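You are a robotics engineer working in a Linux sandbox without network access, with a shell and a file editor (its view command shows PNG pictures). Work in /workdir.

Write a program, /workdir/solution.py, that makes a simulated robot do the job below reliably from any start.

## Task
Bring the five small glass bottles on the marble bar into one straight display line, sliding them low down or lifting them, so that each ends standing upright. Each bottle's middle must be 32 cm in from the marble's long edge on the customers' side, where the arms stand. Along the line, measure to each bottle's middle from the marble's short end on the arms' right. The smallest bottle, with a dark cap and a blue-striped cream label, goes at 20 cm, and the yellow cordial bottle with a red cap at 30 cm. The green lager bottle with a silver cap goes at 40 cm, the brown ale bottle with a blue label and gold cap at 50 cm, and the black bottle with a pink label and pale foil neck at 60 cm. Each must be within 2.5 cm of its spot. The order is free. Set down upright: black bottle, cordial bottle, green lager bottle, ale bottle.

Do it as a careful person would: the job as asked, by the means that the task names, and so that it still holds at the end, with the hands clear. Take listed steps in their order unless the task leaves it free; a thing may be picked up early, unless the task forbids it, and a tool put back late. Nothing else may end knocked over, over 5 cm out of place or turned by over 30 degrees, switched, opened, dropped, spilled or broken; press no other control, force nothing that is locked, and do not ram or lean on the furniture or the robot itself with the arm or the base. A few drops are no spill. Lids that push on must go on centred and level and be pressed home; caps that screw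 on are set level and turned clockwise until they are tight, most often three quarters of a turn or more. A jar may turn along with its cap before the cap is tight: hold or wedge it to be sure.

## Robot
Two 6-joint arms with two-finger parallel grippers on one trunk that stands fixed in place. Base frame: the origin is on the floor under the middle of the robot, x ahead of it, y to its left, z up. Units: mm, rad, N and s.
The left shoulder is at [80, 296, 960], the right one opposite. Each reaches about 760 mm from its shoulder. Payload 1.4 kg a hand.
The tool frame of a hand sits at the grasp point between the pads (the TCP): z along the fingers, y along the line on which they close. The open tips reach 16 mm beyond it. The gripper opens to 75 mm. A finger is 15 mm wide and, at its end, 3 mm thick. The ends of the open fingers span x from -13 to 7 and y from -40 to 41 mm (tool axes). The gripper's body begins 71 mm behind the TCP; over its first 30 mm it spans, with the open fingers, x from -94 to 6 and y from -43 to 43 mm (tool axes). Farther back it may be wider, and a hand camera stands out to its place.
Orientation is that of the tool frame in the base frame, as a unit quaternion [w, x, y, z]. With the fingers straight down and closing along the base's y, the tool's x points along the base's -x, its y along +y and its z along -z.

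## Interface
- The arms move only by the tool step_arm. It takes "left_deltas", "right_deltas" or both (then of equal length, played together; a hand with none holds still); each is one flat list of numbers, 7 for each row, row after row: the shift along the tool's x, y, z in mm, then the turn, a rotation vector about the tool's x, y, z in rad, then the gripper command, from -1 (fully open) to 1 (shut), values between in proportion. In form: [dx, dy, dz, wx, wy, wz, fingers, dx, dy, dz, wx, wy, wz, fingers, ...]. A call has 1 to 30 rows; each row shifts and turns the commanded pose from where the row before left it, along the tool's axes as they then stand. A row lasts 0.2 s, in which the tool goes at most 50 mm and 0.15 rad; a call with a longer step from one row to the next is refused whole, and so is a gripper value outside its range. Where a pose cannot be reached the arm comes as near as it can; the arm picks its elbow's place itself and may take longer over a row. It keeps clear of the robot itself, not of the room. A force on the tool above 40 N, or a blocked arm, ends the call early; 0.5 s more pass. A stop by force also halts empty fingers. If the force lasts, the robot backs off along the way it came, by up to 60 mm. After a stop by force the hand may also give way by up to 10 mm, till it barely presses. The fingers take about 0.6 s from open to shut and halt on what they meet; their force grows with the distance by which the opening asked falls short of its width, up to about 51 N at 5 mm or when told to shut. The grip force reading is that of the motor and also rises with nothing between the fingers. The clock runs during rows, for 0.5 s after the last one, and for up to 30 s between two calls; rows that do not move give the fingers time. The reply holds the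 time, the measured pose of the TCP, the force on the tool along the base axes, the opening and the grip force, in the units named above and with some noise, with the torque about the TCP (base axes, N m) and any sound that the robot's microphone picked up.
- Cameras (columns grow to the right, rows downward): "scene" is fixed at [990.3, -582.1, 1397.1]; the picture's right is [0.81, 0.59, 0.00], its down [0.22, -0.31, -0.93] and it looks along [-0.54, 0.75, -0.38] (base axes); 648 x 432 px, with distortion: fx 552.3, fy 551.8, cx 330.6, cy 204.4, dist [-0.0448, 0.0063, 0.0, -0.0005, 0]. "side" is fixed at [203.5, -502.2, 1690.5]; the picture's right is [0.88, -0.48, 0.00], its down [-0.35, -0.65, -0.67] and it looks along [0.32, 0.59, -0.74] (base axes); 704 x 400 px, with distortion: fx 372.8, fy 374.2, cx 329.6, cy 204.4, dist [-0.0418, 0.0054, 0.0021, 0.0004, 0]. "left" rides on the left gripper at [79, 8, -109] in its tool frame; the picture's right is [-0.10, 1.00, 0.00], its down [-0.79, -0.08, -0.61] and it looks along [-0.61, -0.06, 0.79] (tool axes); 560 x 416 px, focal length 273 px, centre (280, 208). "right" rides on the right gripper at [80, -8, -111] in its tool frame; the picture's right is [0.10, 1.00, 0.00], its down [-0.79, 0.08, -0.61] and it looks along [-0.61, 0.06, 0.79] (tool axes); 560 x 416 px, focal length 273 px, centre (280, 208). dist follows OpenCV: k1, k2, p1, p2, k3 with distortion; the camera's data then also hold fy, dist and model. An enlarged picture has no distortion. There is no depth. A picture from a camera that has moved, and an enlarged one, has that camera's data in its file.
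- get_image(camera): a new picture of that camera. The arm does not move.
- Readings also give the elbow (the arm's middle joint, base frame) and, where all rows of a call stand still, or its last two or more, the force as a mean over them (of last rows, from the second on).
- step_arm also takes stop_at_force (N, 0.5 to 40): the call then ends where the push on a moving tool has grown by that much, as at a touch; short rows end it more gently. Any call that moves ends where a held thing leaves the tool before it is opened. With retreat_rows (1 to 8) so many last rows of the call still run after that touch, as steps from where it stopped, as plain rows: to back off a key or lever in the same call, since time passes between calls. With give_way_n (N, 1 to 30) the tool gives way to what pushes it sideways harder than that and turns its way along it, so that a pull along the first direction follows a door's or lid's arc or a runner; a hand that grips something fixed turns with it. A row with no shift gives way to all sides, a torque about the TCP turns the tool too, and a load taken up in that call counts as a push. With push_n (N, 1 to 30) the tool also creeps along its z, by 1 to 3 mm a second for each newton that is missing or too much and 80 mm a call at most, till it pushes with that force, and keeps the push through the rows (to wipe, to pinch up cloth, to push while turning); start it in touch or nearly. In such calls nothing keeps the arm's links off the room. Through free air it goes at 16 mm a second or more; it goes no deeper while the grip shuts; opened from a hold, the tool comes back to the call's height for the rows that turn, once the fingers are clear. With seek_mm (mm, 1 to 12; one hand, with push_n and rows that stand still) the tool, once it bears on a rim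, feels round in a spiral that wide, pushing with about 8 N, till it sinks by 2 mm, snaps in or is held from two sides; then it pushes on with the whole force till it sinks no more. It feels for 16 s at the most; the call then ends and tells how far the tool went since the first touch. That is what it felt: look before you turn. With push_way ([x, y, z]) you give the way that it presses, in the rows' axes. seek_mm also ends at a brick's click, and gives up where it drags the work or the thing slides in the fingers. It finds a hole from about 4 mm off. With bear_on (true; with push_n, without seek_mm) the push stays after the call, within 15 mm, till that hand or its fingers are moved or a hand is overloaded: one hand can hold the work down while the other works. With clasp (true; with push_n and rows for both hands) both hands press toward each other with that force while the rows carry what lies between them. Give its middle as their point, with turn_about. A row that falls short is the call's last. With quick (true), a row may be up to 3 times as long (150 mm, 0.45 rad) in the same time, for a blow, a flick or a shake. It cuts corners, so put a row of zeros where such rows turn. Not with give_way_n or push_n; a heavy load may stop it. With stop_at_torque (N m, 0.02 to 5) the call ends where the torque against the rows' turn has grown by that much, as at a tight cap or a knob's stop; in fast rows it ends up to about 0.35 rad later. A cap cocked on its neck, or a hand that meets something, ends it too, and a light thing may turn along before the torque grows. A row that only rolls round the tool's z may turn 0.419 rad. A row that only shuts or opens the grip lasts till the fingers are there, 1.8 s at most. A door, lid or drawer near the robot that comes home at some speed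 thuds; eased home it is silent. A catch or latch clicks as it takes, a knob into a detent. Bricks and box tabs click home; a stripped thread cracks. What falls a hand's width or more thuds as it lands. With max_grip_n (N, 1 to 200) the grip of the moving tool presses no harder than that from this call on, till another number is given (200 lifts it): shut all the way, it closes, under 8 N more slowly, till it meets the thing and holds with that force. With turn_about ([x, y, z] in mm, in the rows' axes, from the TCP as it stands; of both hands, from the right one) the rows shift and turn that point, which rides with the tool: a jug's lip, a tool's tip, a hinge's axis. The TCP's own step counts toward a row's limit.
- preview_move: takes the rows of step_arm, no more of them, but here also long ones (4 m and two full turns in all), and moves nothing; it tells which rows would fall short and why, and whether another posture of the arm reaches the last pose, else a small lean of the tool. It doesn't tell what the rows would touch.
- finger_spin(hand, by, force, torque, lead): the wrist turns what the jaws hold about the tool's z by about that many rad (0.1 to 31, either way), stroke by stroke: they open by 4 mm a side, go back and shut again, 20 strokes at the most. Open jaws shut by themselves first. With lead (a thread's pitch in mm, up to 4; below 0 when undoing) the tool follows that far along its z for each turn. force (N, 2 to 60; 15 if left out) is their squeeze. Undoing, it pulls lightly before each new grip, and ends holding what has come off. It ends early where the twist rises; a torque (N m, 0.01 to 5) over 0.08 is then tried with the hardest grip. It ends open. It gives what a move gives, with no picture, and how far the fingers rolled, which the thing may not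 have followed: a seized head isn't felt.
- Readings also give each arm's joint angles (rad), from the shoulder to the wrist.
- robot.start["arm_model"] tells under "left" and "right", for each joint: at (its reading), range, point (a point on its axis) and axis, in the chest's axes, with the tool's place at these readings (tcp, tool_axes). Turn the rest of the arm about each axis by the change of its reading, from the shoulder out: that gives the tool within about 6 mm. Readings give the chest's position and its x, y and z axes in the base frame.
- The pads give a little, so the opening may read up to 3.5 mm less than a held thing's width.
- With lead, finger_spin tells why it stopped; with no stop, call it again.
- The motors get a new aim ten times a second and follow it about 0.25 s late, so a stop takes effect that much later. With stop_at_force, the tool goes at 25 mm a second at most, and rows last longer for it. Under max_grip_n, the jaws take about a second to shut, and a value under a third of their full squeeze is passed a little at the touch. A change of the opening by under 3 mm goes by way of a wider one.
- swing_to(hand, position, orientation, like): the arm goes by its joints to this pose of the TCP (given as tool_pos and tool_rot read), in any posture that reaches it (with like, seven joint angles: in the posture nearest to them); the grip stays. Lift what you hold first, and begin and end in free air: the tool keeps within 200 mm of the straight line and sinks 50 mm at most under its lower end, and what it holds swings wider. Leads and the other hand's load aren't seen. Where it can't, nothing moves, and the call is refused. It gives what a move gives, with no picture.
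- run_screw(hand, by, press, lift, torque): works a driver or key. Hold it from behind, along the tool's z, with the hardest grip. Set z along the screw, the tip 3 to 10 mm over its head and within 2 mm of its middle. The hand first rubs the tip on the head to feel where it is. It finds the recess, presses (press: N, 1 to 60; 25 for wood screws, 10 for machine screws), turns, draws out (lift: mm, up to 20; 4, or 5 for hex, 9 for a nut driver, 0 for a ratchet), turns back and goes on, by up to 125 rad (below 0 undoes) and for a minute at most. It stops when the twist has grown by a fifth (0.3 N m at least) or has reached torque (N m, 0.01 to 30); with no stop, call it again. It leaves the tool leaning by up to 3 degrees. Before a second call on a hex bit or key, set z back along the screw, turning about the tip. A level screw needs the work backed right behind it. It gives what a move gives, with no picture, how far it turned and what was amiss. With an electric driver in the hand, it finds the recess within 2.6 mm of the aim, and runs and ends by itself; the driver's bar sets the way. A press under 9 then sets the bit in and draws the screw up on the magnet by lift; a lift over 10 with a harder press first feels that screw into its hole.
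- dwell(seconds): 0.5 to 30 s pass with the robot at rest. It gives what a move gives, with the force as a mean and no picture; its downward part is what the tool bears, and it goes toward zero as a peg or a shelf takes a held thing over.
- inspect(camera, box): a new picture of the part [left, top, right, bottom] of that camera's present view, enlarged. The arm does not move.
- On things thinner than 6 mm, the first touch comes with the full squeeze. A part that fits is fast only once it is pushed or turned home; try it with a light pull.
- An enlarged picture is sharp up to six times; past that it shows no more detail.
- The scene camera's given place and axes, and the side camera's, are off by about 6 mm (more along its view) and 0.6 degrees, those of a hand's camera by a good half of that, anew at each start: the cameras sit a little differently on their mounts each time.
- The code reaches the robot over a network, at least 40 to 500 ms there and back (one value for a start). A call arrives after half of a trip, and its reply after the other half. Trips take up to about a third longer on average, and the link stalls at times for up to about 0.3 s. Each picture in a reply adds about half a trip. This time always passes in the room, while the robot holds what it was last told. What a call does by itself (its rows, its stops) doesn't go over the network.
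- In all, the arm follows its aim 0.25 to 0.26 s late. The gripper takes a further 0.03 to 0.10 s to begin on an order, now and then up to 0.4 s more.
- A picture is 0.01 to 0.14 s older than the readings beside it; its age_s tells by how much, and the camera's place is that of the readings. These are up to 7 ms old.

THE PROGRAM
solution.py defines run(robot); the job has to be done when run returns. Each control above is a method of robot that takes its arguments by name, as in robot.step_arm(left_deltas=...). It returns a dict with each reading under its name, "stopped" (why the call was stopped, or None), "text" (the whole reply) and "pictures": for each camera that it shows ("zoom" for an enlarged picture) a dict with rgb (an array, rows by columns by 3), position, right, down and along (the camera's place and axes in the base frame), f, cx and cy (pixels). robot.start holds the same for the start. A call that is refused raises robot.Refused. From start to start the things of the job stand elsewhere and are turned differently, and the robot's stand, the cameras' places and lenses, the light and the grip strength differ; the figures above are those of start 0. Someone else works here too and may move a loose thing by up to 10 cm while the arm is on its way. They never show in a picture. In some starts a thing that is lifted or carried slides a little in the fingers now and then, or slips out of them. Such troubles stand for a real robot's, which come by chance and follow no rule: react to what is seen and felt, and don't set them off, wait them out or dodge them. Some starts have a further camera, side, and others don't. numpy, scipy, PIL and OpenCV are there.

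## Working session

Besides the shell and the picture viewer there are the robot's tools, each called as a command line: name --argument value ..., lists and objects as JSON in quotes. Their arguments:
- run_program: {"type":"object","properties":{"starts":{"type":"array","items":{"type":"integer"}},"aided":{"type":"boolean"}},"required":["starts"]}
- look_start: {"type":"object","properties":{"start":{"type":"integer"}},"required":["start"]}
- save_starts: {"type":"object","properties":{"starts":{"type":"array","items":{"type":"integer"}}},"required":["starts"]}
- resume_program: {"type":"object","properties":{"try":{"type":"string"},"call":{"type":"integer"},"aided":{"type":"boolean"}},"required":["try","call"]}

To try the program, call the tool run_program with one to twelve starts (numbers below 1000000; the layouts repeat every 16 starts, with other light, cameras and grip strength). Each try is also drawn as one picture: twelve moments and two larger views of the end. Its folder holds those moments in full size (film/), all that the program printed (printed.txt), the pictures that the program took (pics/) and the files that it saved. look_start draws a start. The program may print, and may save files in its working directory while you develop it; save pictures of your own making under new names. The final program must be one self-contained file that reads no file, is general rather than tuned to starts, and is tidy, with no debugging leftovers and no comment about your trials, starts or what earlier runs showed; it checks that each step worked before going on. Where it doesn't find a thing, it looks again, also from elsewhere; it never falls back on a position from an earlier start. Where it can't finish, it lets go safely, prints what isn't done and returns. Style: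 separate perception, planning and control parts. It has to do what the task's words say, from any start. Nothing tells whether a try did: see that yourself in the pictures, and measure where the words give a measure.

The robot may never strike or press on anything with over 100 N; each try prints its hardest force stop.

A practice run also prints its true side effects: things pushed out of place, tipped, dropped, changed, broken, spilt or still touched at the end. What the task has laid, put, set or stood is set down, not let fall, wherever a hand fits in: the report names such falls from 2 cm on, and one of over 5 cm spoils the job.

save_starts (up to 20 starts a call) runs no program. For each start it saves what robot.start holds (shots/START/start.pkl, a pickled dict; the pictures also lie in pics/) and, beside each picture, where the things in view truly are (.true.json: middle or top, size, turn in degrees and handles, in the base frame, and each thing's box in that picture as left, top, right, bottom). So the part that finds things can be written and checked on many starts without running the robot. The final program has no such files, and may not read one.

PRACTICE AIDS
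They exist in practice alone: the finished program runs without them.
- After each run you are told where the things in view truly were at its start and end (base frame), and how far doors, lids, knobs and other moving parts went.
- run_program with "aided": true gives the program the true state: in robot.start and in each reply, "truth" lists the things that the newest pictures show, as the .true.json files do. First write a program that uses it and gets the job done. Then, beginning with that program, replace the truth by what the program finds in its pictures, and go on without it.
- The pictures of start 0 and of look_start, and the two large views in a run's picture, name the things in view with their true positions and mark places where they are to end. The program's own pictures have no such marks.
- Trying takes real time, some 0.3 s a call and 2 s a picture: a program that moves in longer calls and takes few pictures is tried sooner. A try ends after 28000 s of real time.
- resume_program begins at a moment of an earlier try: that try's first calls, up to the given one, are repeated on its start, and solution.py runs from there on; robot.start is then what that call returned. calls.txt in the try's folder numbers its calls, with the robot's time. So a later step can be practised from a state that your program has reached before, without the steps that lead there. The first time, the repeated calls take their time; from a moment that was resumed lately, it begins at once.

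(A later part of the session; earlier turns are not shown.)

View /workdir/runs/027_start2014/film.png

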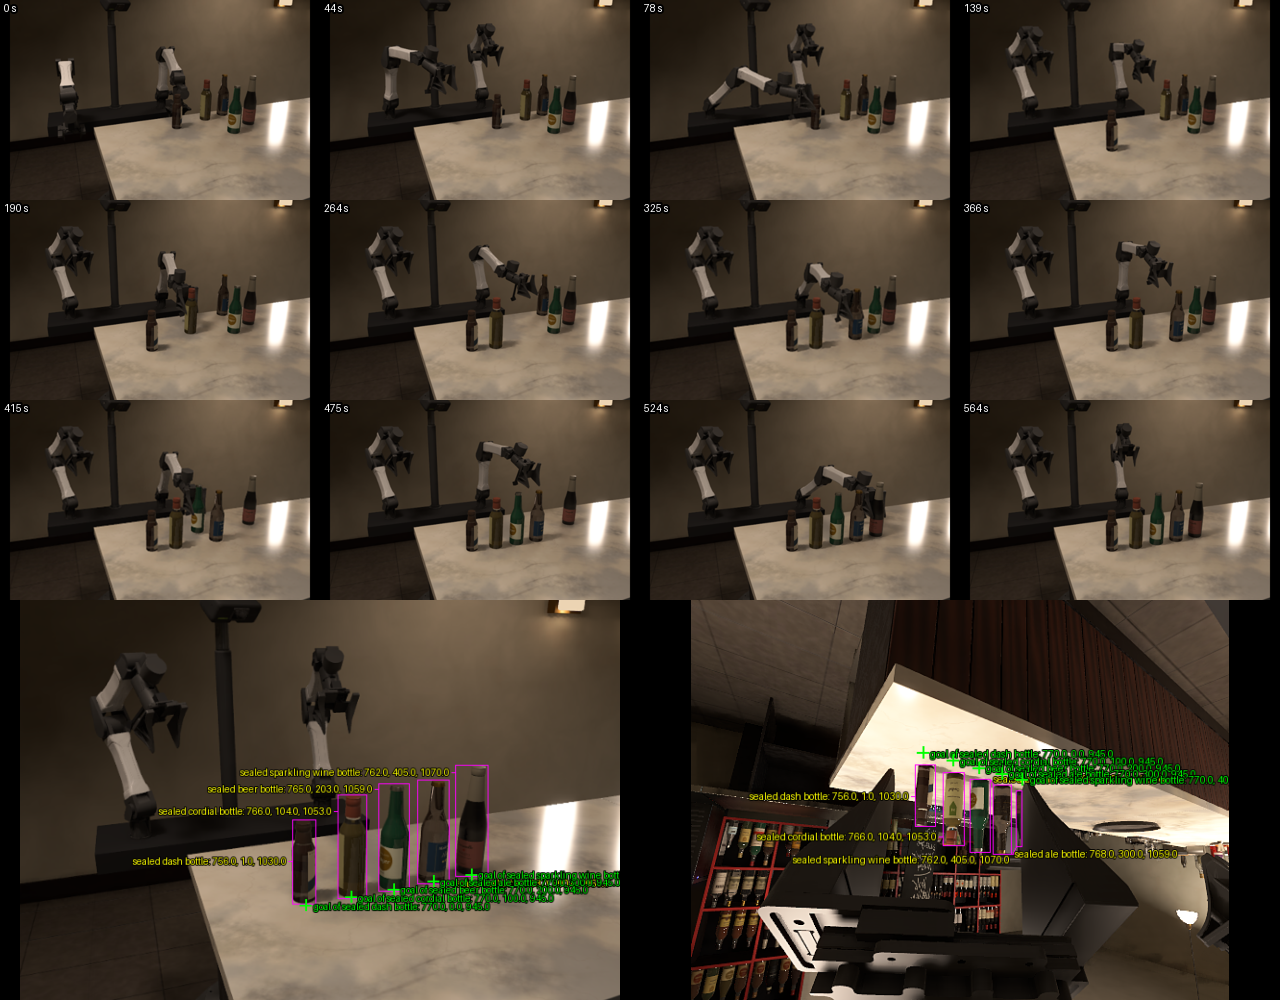

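run_program --starts '[48011,96012,160013,320015,480007,560004,640014,720006,800001,880008,912009,960002]'

```text
start 48011: the program ran to its end; ended at 396 s after 367 calls; force stops 0; side effects: none; picture: runs/028_start48011/film.png
truly, at the start (base frame, mm): sealed dash bottle middle [589.0, -224.0, 1030.0], turned 100.0 degrees; marble bar serving end top [750.0, 450.0, 945.0], turned -90.0 degrees; sealed cordial bottle middle [494.0, -191.0, 1053.0], turned -8.0 degrees; sealed beer bottle middle [465.0, -23.0, 1059.0], turned 68.0 degrees; sealed ale bottle middle [587.0, 50.0, 1059.0], turned -172.0 degrees; sealed sparkling wine bottle middle [615.0, 215.0, 1070.0], turned -92.0 degrees
truly, at the end (base frame, mm): sealed dash bottle middle [721.0, -250.0, 1030.0], turned 45.0 degrees; marble bar serving end top [750.0, 450.0, 945.0], turned -90.0 degrees; sealed cordial bottle middle [719.0, -149.0, 1053.0], turned -16.0 degrees; sealed beer bottle middle [718.0, -47.0, 1059.0], turned 45.0 degrees; sealed ale bottle middle [718.0, 47.0, 1059.0], turned -137.0 degrees; sealed sparkling wine bottle middle [721.0, 154.0, 1070.0], turned -103.0 degrees
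Done: all bottles stand in line, at most 6 mm off.

start 96012: the program ran to its end; ended at 397 s after 360 calls; force stops 0; side effects: none; picture: runs/028_start96012/film.png
truly, at the start (base frame, mm): sealed dash bottle middle [481.0, -261.0, 1030.0], turned 93.0 degrees; marble bar serving end top [650.0, 450.0, 945.0], turned -90.0 degrees; sealed cordial bottle middle [441.0, -176.0, 1053.0], turned 103.0 degrees; sealed beer bottle middle [476.0, -60.0, 1059.0], turned 173.0 degrees; sealed ale bottle middle [418.0, 67.0, 1059.0], turned -10.0 degrees; sealed sparkling wine bottle middle [510.0, 120.0, 1070.0], turned 40.0 degrees
truly, at the end (base frame, mm): sealed dash bottle middle [621.0, -249.0, 1030.0], turned 75.0 degrees; marble bar serving end top [650.0, 450.0, 945.0], turned -90.0 degrees; sealed cordial bottle middle [622.0, -152.0, 1053.0], turned 91.0 degrees; sealed beer bottle middle [620.0, -51.0, 1059.0], turned 174.0 degrees; sealed ale bottle middle [620.0, 44.0, 1059.0], turned 21.0 degrees; sealed sparkling wine bottle middle [618.0, 145.0, 1070.0], turned 89.0 degrees
Done: all bottles stand in line, at most 5 mm off.

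start 160013: the program ran to its end; ended at 501 s after 328 calls; force stops 0; side effects: none; picture: runs/028_start160013/film.png
truly, at the start (base frame, mm): sealed dash bottle middle [441.0, -350.0, 1030.0], turned -150.0 degrees; marble bar serving end top [650.0, 350.0, 945.0], turned -90.0 degrees; sealed cordial bottle middle [542.0, -191.0, 1053.0], turned -121.0 degrees; sealed beer bottle middle [592.0, -74.0, 1059.0], turned -20.0 degrees; sealed ale bottle middle [585.0, 19.0, 1059.0], turned 118.0 degrees; sealed sparkling wine bottle middle [629.0, 152.0, 1070.0], turned -18.0 degrees
truly, at the end (base frame, mm): sealed dash bottle middle [620.0, -353.0, 1030.0], turned -138.0 degrees; marble bar serving end top [650.0, 350.0, 945.0], turned -90.0 degrees; sealed cordial bottle middle [620.0, -251.0, 1053.0], turned -145.0 degrees; sealed beer bottle middle [621.0, -153.0, 1059.0], turned -80.0 degrees; sealed ale bottle middle [618.0, -52.0, 1059.0], turned 94.0 degrees; sealed sparkling wine bottle middle [619.0, 51.0, 1070.0], turned -53.0 degrees
Done: all bottles stand in line, at most 4 mm off.

start 320015: the program ran to its end; ended at 476 s after 351 calls; force stops 0; side effects: none; picture: runs/028_start320015/film.png
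truly, at the start (base frame, mm): sealed dash bottle middle [569.0, -119.0, 1030.0], turned -79.0 degrees; marble bar serving end top [750.0, 550.0, 945.0], turned -90.0 degrees; sealed cordial bottle middle [462.0, 3.0, 1053.0], turned 17.0 degrees; sealed beer bottle middle [623.0, 99.0, 1059.0], turned 80.0 degrees; sealed ale bottle middle [626.0, 278.0, 1059.0], turned 3.0 degrees; sealed sparkling wine bottle middle [547.0, 383.0, 1070.0], turned 61.0 degrees
truly, at the end (base frame, mm): sealed dash bottle middle [721.0, -147.0, 1030.0], turned -87.0 degrees; marble bar serving end top [750.0, 550.0, 945.0], turned -90.0 degrees; sealed cordial bottle middle [713.0, -44.0, 1053.0], turned -17.0 degrees; sealed beer bottle middle [720.0, 52.0, 1059.0], turned 81.0 degrees; sealed ale bottle middle [720.0, 159.0, 1059.0], turned -32.0 degrees; sealed sparkling wine bottle middle [714.0, 256.0, 1070.0], turned -3.0 degrees
Done: all bottles stand in line, at most 8 mm off.

start 480007: the program ran to its end; ended at 397 s after 361 calls; force stops 0; side effects: none; picture: runs/028_start480007/film.png
truly, at the start (base frame, mm): sealed dash bottle middle [577.0, -156.0, 1030.0], turned -26.0 degrees; marble bar serving end top [800.0, 500.0, 945.0], turned -90.0 degrees; sealed cordial bottle middle [663.0, 25.0, 1053.0], turned 39.0 degrees; sealed beer bottle middle [505.0, 124.0, 1059.0], turned -13.0 degrees; sealed ale bottle middle [693.0, 231.0, 1059.0], turned -177.0 degrees; sealed sparkling wine bottle middle [544.0, 295.0, 1070.0], turned 130.0 degrees
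truly, at the end (base frame, mm): sealed dash bottle middle [770.0, -199.0, 1030.0], turned -34.0 degrees; marble bar serving end top [800.0, 500.0, 945.0], turned -90.0 degrees; sealed cordial bottle middle [767.0, -102.0, 1053.0], turned 16.0 degrees; sealed beer bottle middle [756.0, -2.0, 1059.0], turned -35.0 degrees; sealed ale bottle middle [765.0, 101.0, 1059.0], turned 136.0 degrees; sealed sparkling wine bottle middle [766.0, 198.0, 1070.0], turned 123.0 degrees
Done: all bottles stand in line, at most 10 mm off.

start 560004: the program ran to its end; ended at 495 s after 373 calls; force stops 0; side effects: none; picture: runs/028_start560004/film.png
truly, at the start (base frame, mm): sealed dash bottle middle [640.0, -181.0, 1030.0], turned -90.0 degrees; marble bar serving end top [800.0, 700.0, 945.0], turned -90.0 degrees; sealed cordial bottle middle [597.0, -58.0, 1053.0], turned -167.0 degrees; sealed beer bottle middle [683.0, -4.0, 1059.0], turned -168.0 degrees; sealed ale bottle middle [540.0, 59.0, 1059.0], turned 9.0 degrees; sealed sparkling wine bottle middle [531.0, 226.0, 1070.0], turned -114.0 degrees
truly, at the end (base frame, mm): sealed dash bottle middle [760.0, -9.0, 1030.0], turned -78.0 degrees; marble bar serving end top [800.0, 700.0, 945.0], turned -90.0 degrees; sealed cordial bottle middle [768.0, 103.0, 1053.0], turned -179.0 degrees; sealed beer bottle middle [768.0, 197.0, 1059.0], turned -140.0 degrees; sealed ale bottle middle [769.0, 290.0, 1059.0], turned 40.0 degrees; sealed sparkling wine bottle middle [767.0, 392.0, 1070.0], turned -95.0 degrees
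Done: all bottles stand in line, at most 12 mm off.

start 640014: the program ran to its end; ended at 465 s after 373 calls; force stops 0; side effects: none; picture: runs/028_start640014/film.png
truly, at the start (base frame, mm): sealed dash bottle middle [589.0, 186.0, 1030.0], turned -161.0 degrees; marble bar serving end top [800.0, 700.0, 945.0], turned -90.0 degrees; sealed cordial bottle middle [539.0, 372.0, 1053.0], turned -35.0 degrees; sealed beer bottle middle [727.0, 423.0, 1059.0], turned 22.0 degrees; sealed ale bottle middle [509.0, 497.0, 1059.0], turned 141.0 degrees; sealed sparkling wine bottle middle [665.0, 556.0, 1070.0], turned 50.0 degrees
truly, at the end (base frame, mm): sealed dash bottle middle [761.0, 1.0, 1030.0], turned -180.0 degrees; marble bar serving end top [800.0, 700.0, 945.0], turned -90.0 degrees; sealed cordial bottle middle [768.0, 105.0, 1053.0], turned -54.0 degrees; sealed beer bottle middle [767.0, 199.0, 1059.0], turned 10.0 degrees; sealed ale bottle middle [768.0, 301.0, 1059.0], turned 125.0 degrees; sealed sparkling wine bottle middle [763.0, 400.0, 1070.0], turned 19.0 degrees
Done: all bottles stand in line, at most 9 mm off.

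start 720006: the program ran to its end; ended at 379 s after 349 calls; force stops 0; side effects: none; picture: runs/028_start720006/film.png
truly, at the start (base frame, mm): sealed dash bottle middle [590.0, -242.0, 1030.0], turned -90.0 degrees; marble bar serving end top [750.0, 550.0, 945.0], turned -90.0 degrees; sealed cordial bottle middle [608.0, -166.0, 1053.0], turned 85.0 degrees; sealed beer bottle middle [479.0, -25.0, 1059.0], turned -91.0 degrees; sealed ale bottle middle [642.0, 14.0, 1059.0], turned -83.0 degrees; sealed sparkling wine bottle middle [587.0, 176.0, 1070.0], turned 142.0 degrees
truly, at the end (base frame, mm): sealed dash bottle middle [724.0, -153.0, 1030.0], turned -82.0 degrees; marble bar serving end top [750.0, 550.0, 945.0], turned -90.0 degrees; sealed cordial bottle middle [713.0, -45.0, 1053.0], turned 158.0 degrees; sealed beer bottle middle [714.0, 44.0, 1059.0], turned -47.0 degrees; sealed ale bottle middle [720.0, 147.0, 1059.0], turned -35.0 degrees; sealed sparkling wine bottle middle [716.0, 241.0, 1070.0], turned 154.0 degrees
Done: all bottles stand in line, at most 8 mm off.

start 800001: the program ran to its end; ended at 552 s after 358 calls; force stops 0; side effects: none; picture: runs/028_start800001/film.png
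truly, at the start (base frame, mm): sealed dash bottle middle [597.0, -168.0, 1030.0], turned 132.0 degrees; marble bar serving end top [750.0, 550.0, 945.0], turned -90.0 degrees; sealed cordial bottle middle [449.0, -55.0, 1053.0], turned 96.0 degrees; sealed beer bottle middle [571.0, 106.0, 1059.0], turned 85.0 degrees; sealed ale bottle middle [487.0, 133.0, 1059.0], turned 2.0 degrees; sealed sparkling wine bottle middle [547.0, 228.0, 1070.0], turned 145.0 degrees
truly, at the end (base frame, mm): sealed dash bottle middle [723.0, -146.0, 1030.0], turned 133.0 degrees; marble bar serving end top [750.0, 550.0, 945.0], turned -90.0 degrees; sealed cordial bottle middle [717.0, -47.0, 1053.0], turned 61.0 degrees; sealed beer bottle middle [716.0, 55.0, 1059.0], turned 19.0 degrees; sealed ale bottle middle [718.0, 150.0, 1059.0], turned 21.0 degrees; sealed sparkling wine bottle middle [719.0, 249.0, 1070.0], turned 174.0 degrees
Done: all bottles stand in line, at most 6 mm off.

start 880008: the program ran to its end; ended at 399 s after 359 calls; force stops 0; side effects: none; picture: runs/028_start880008/film.png
truly, at the start (base frame, mm): sealed dash bottle middle [342.0, -231.0, 1030.0], turned -13.0 degrees; marble bar serving end top [650.0, 350.0, 945.0], turned -90.0 degrees; sealed cordial bottle middle [482.0, -184.0, 1053.0], turned -58.0 degrees; sealed beer bottle middle [593.0, -77.0, 1059.0], turned -7.0 degrees; sealed ale bottle middle [601.0, 132.0, 1059.0], turned -165.0 degrees; sealed sparkling wine bottle middle [414.0, 162.0, 1070.0], turned 12.0 degrees
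truly, at the end (base frame, mm): sealed dash bottle middle [619.0, -351.0, 1030.0], turned -33.0 degrees; marble bar serving end top [650.0, 350.0, 945.0], turned -90.0 degrees; sealed cordial bottle middle [620.0, -247.0, 1053.0], turned -81.0 degrees; sealed beer bottle middle [622.0, -146.0, 1059.0], turned -22.0 degrees; sealed ale bottle middle [620.0, -45.0, 1059.0], turned 152.0 degrees; sealed sparkling wine bottle middle [619.0, 51.0, 1070.0], turned -31.0 degrees
Done: all bottles stand in line, at most 5 mm off.

start 912009: the program ran to its end; ended at 690 s after 453 calls; force stops 0; side effects: none; picture: runs/028_start912009/film.png
truly, at the start (base frame, mm): sealed dash bottle middle [490.0, -221.0, 1030.0], turned -90.0 degrees; marble bar serving end top [650.0, 650.0, 945.0], turned -90.0 degrees; sealed cordial bottle middle [545.0, -95.0, 1053.0], turned -70.0 degrees; sealed beer bottle middle [491.0, 18.0, 1059.0], turned 31.0 degrees; sealed ale bottle middle [381.0, 175.0, 1059.0], turned 72.0 degrees; sealed sparkling wine bottle middle [473.0, 208.0, 1070.0], turned -91.0 degrees
truly, at the end (base frame, mm): sealed dash bottle middle [622.0, -49.0, 1030.0], turned -46.0 degrees; marble bar serving end top [650.0, 650.0, 945.0], turned -90.0 degrees; sealed cordial bottle middle [617.0, 48.0, 1053.0], turned -20.0 degrees; sealed beer bottle middle [618.0, 146.0, 1059.0], turned 42.0 degrees; sealed ale bottle middle [619.0, 245.0, 1059.0], turned 41.0 degrees; sealed sparkling wine bottle middle [614.0, 351.0, 1070.0], turned -82.0 degrees
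Setback: the ale bottle is not firmly in the left hand.
Setback: the ale bottle is not firmly in the left hand.
Done: all bottles stand in line, at most 5 mm off.

start 960002: the program ran to its end; ended at 511 s after 366 calls; force stops 0; side effects: none; picture: runs/028_start960002/film.png
truly, at the start (base frame, mm): sealed dash bottle middle [567.0, -202.0, 1030.0], turned 106.0 degrees; marble bar serving end top [750.0, 550.0, 945.0], turned -90.0 degrees; sealed cordial bottle middle [602.0, -121.0, 1053.0], turned -162.0 degrees; sealed beer bottle middle [635.0, 19.0, 1059.0], turned 103.0 degrees; sealed ale bottle middle [445.0, 102.0, 1059.0], turned 68.0 degrees; sealed sparkling wine bottle middle [527.0, 236.0, 1070.0], turned 59.0 degrees
truly, at the end (base frame, mm): sealed dash bottle middle [722.0, -151.0, 1030.0], turned 106.0 degrees; marble bar serving end top [750.0, 550.0, 945.0], turned -90.0 degrees; sealed cordial bottle middle [717.0, -52.0, 1053.0], turned -118.0 degrees; sealed beer bottle middle [709.0, 46.0, 1059.0], turned 130.0 degrees; sealed ale bottle middle [718.0, 147.0, 1059.0], turned 96.0 degrees; sealed sparkling wine bottle middle [717.0, 242.0, 1070.0], turned 62.0 degrees
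Done: all bottles stand in line, at most 9 mm off.
```

```bash
cd /workdir && md5sum solution.py dev/final_a.py && python -m py_compile solution.py && wc -l solution.py && grep -nE "truth|open\(|pickle|imwrite|np\.load|np\.save" solution.py; ls runs | tail -30
```

```text
3ebf9c3a3e37053f2eedd159d0156ed3  solution.py
3ebf9c3a3e37053f2eedd159d0156ed3  dev/final_a.py
1536 solution.py
024_start123
024_start125
024_start127
024_start42
025_start7
026_start7
027_start2000
027_start2001
027_start2002
027_start2003
027_start2004
027_start2005
027_start2006
027_start2007
027_start2008
027_start2009
027_start2010
027_start2014
028_start160013
028_start320015
028_start480007
028_start48011
028_start560004
028_start640014
028_start720006
028_start800001
028_start880008
028_start912009
028_start960002
028_start96012
```

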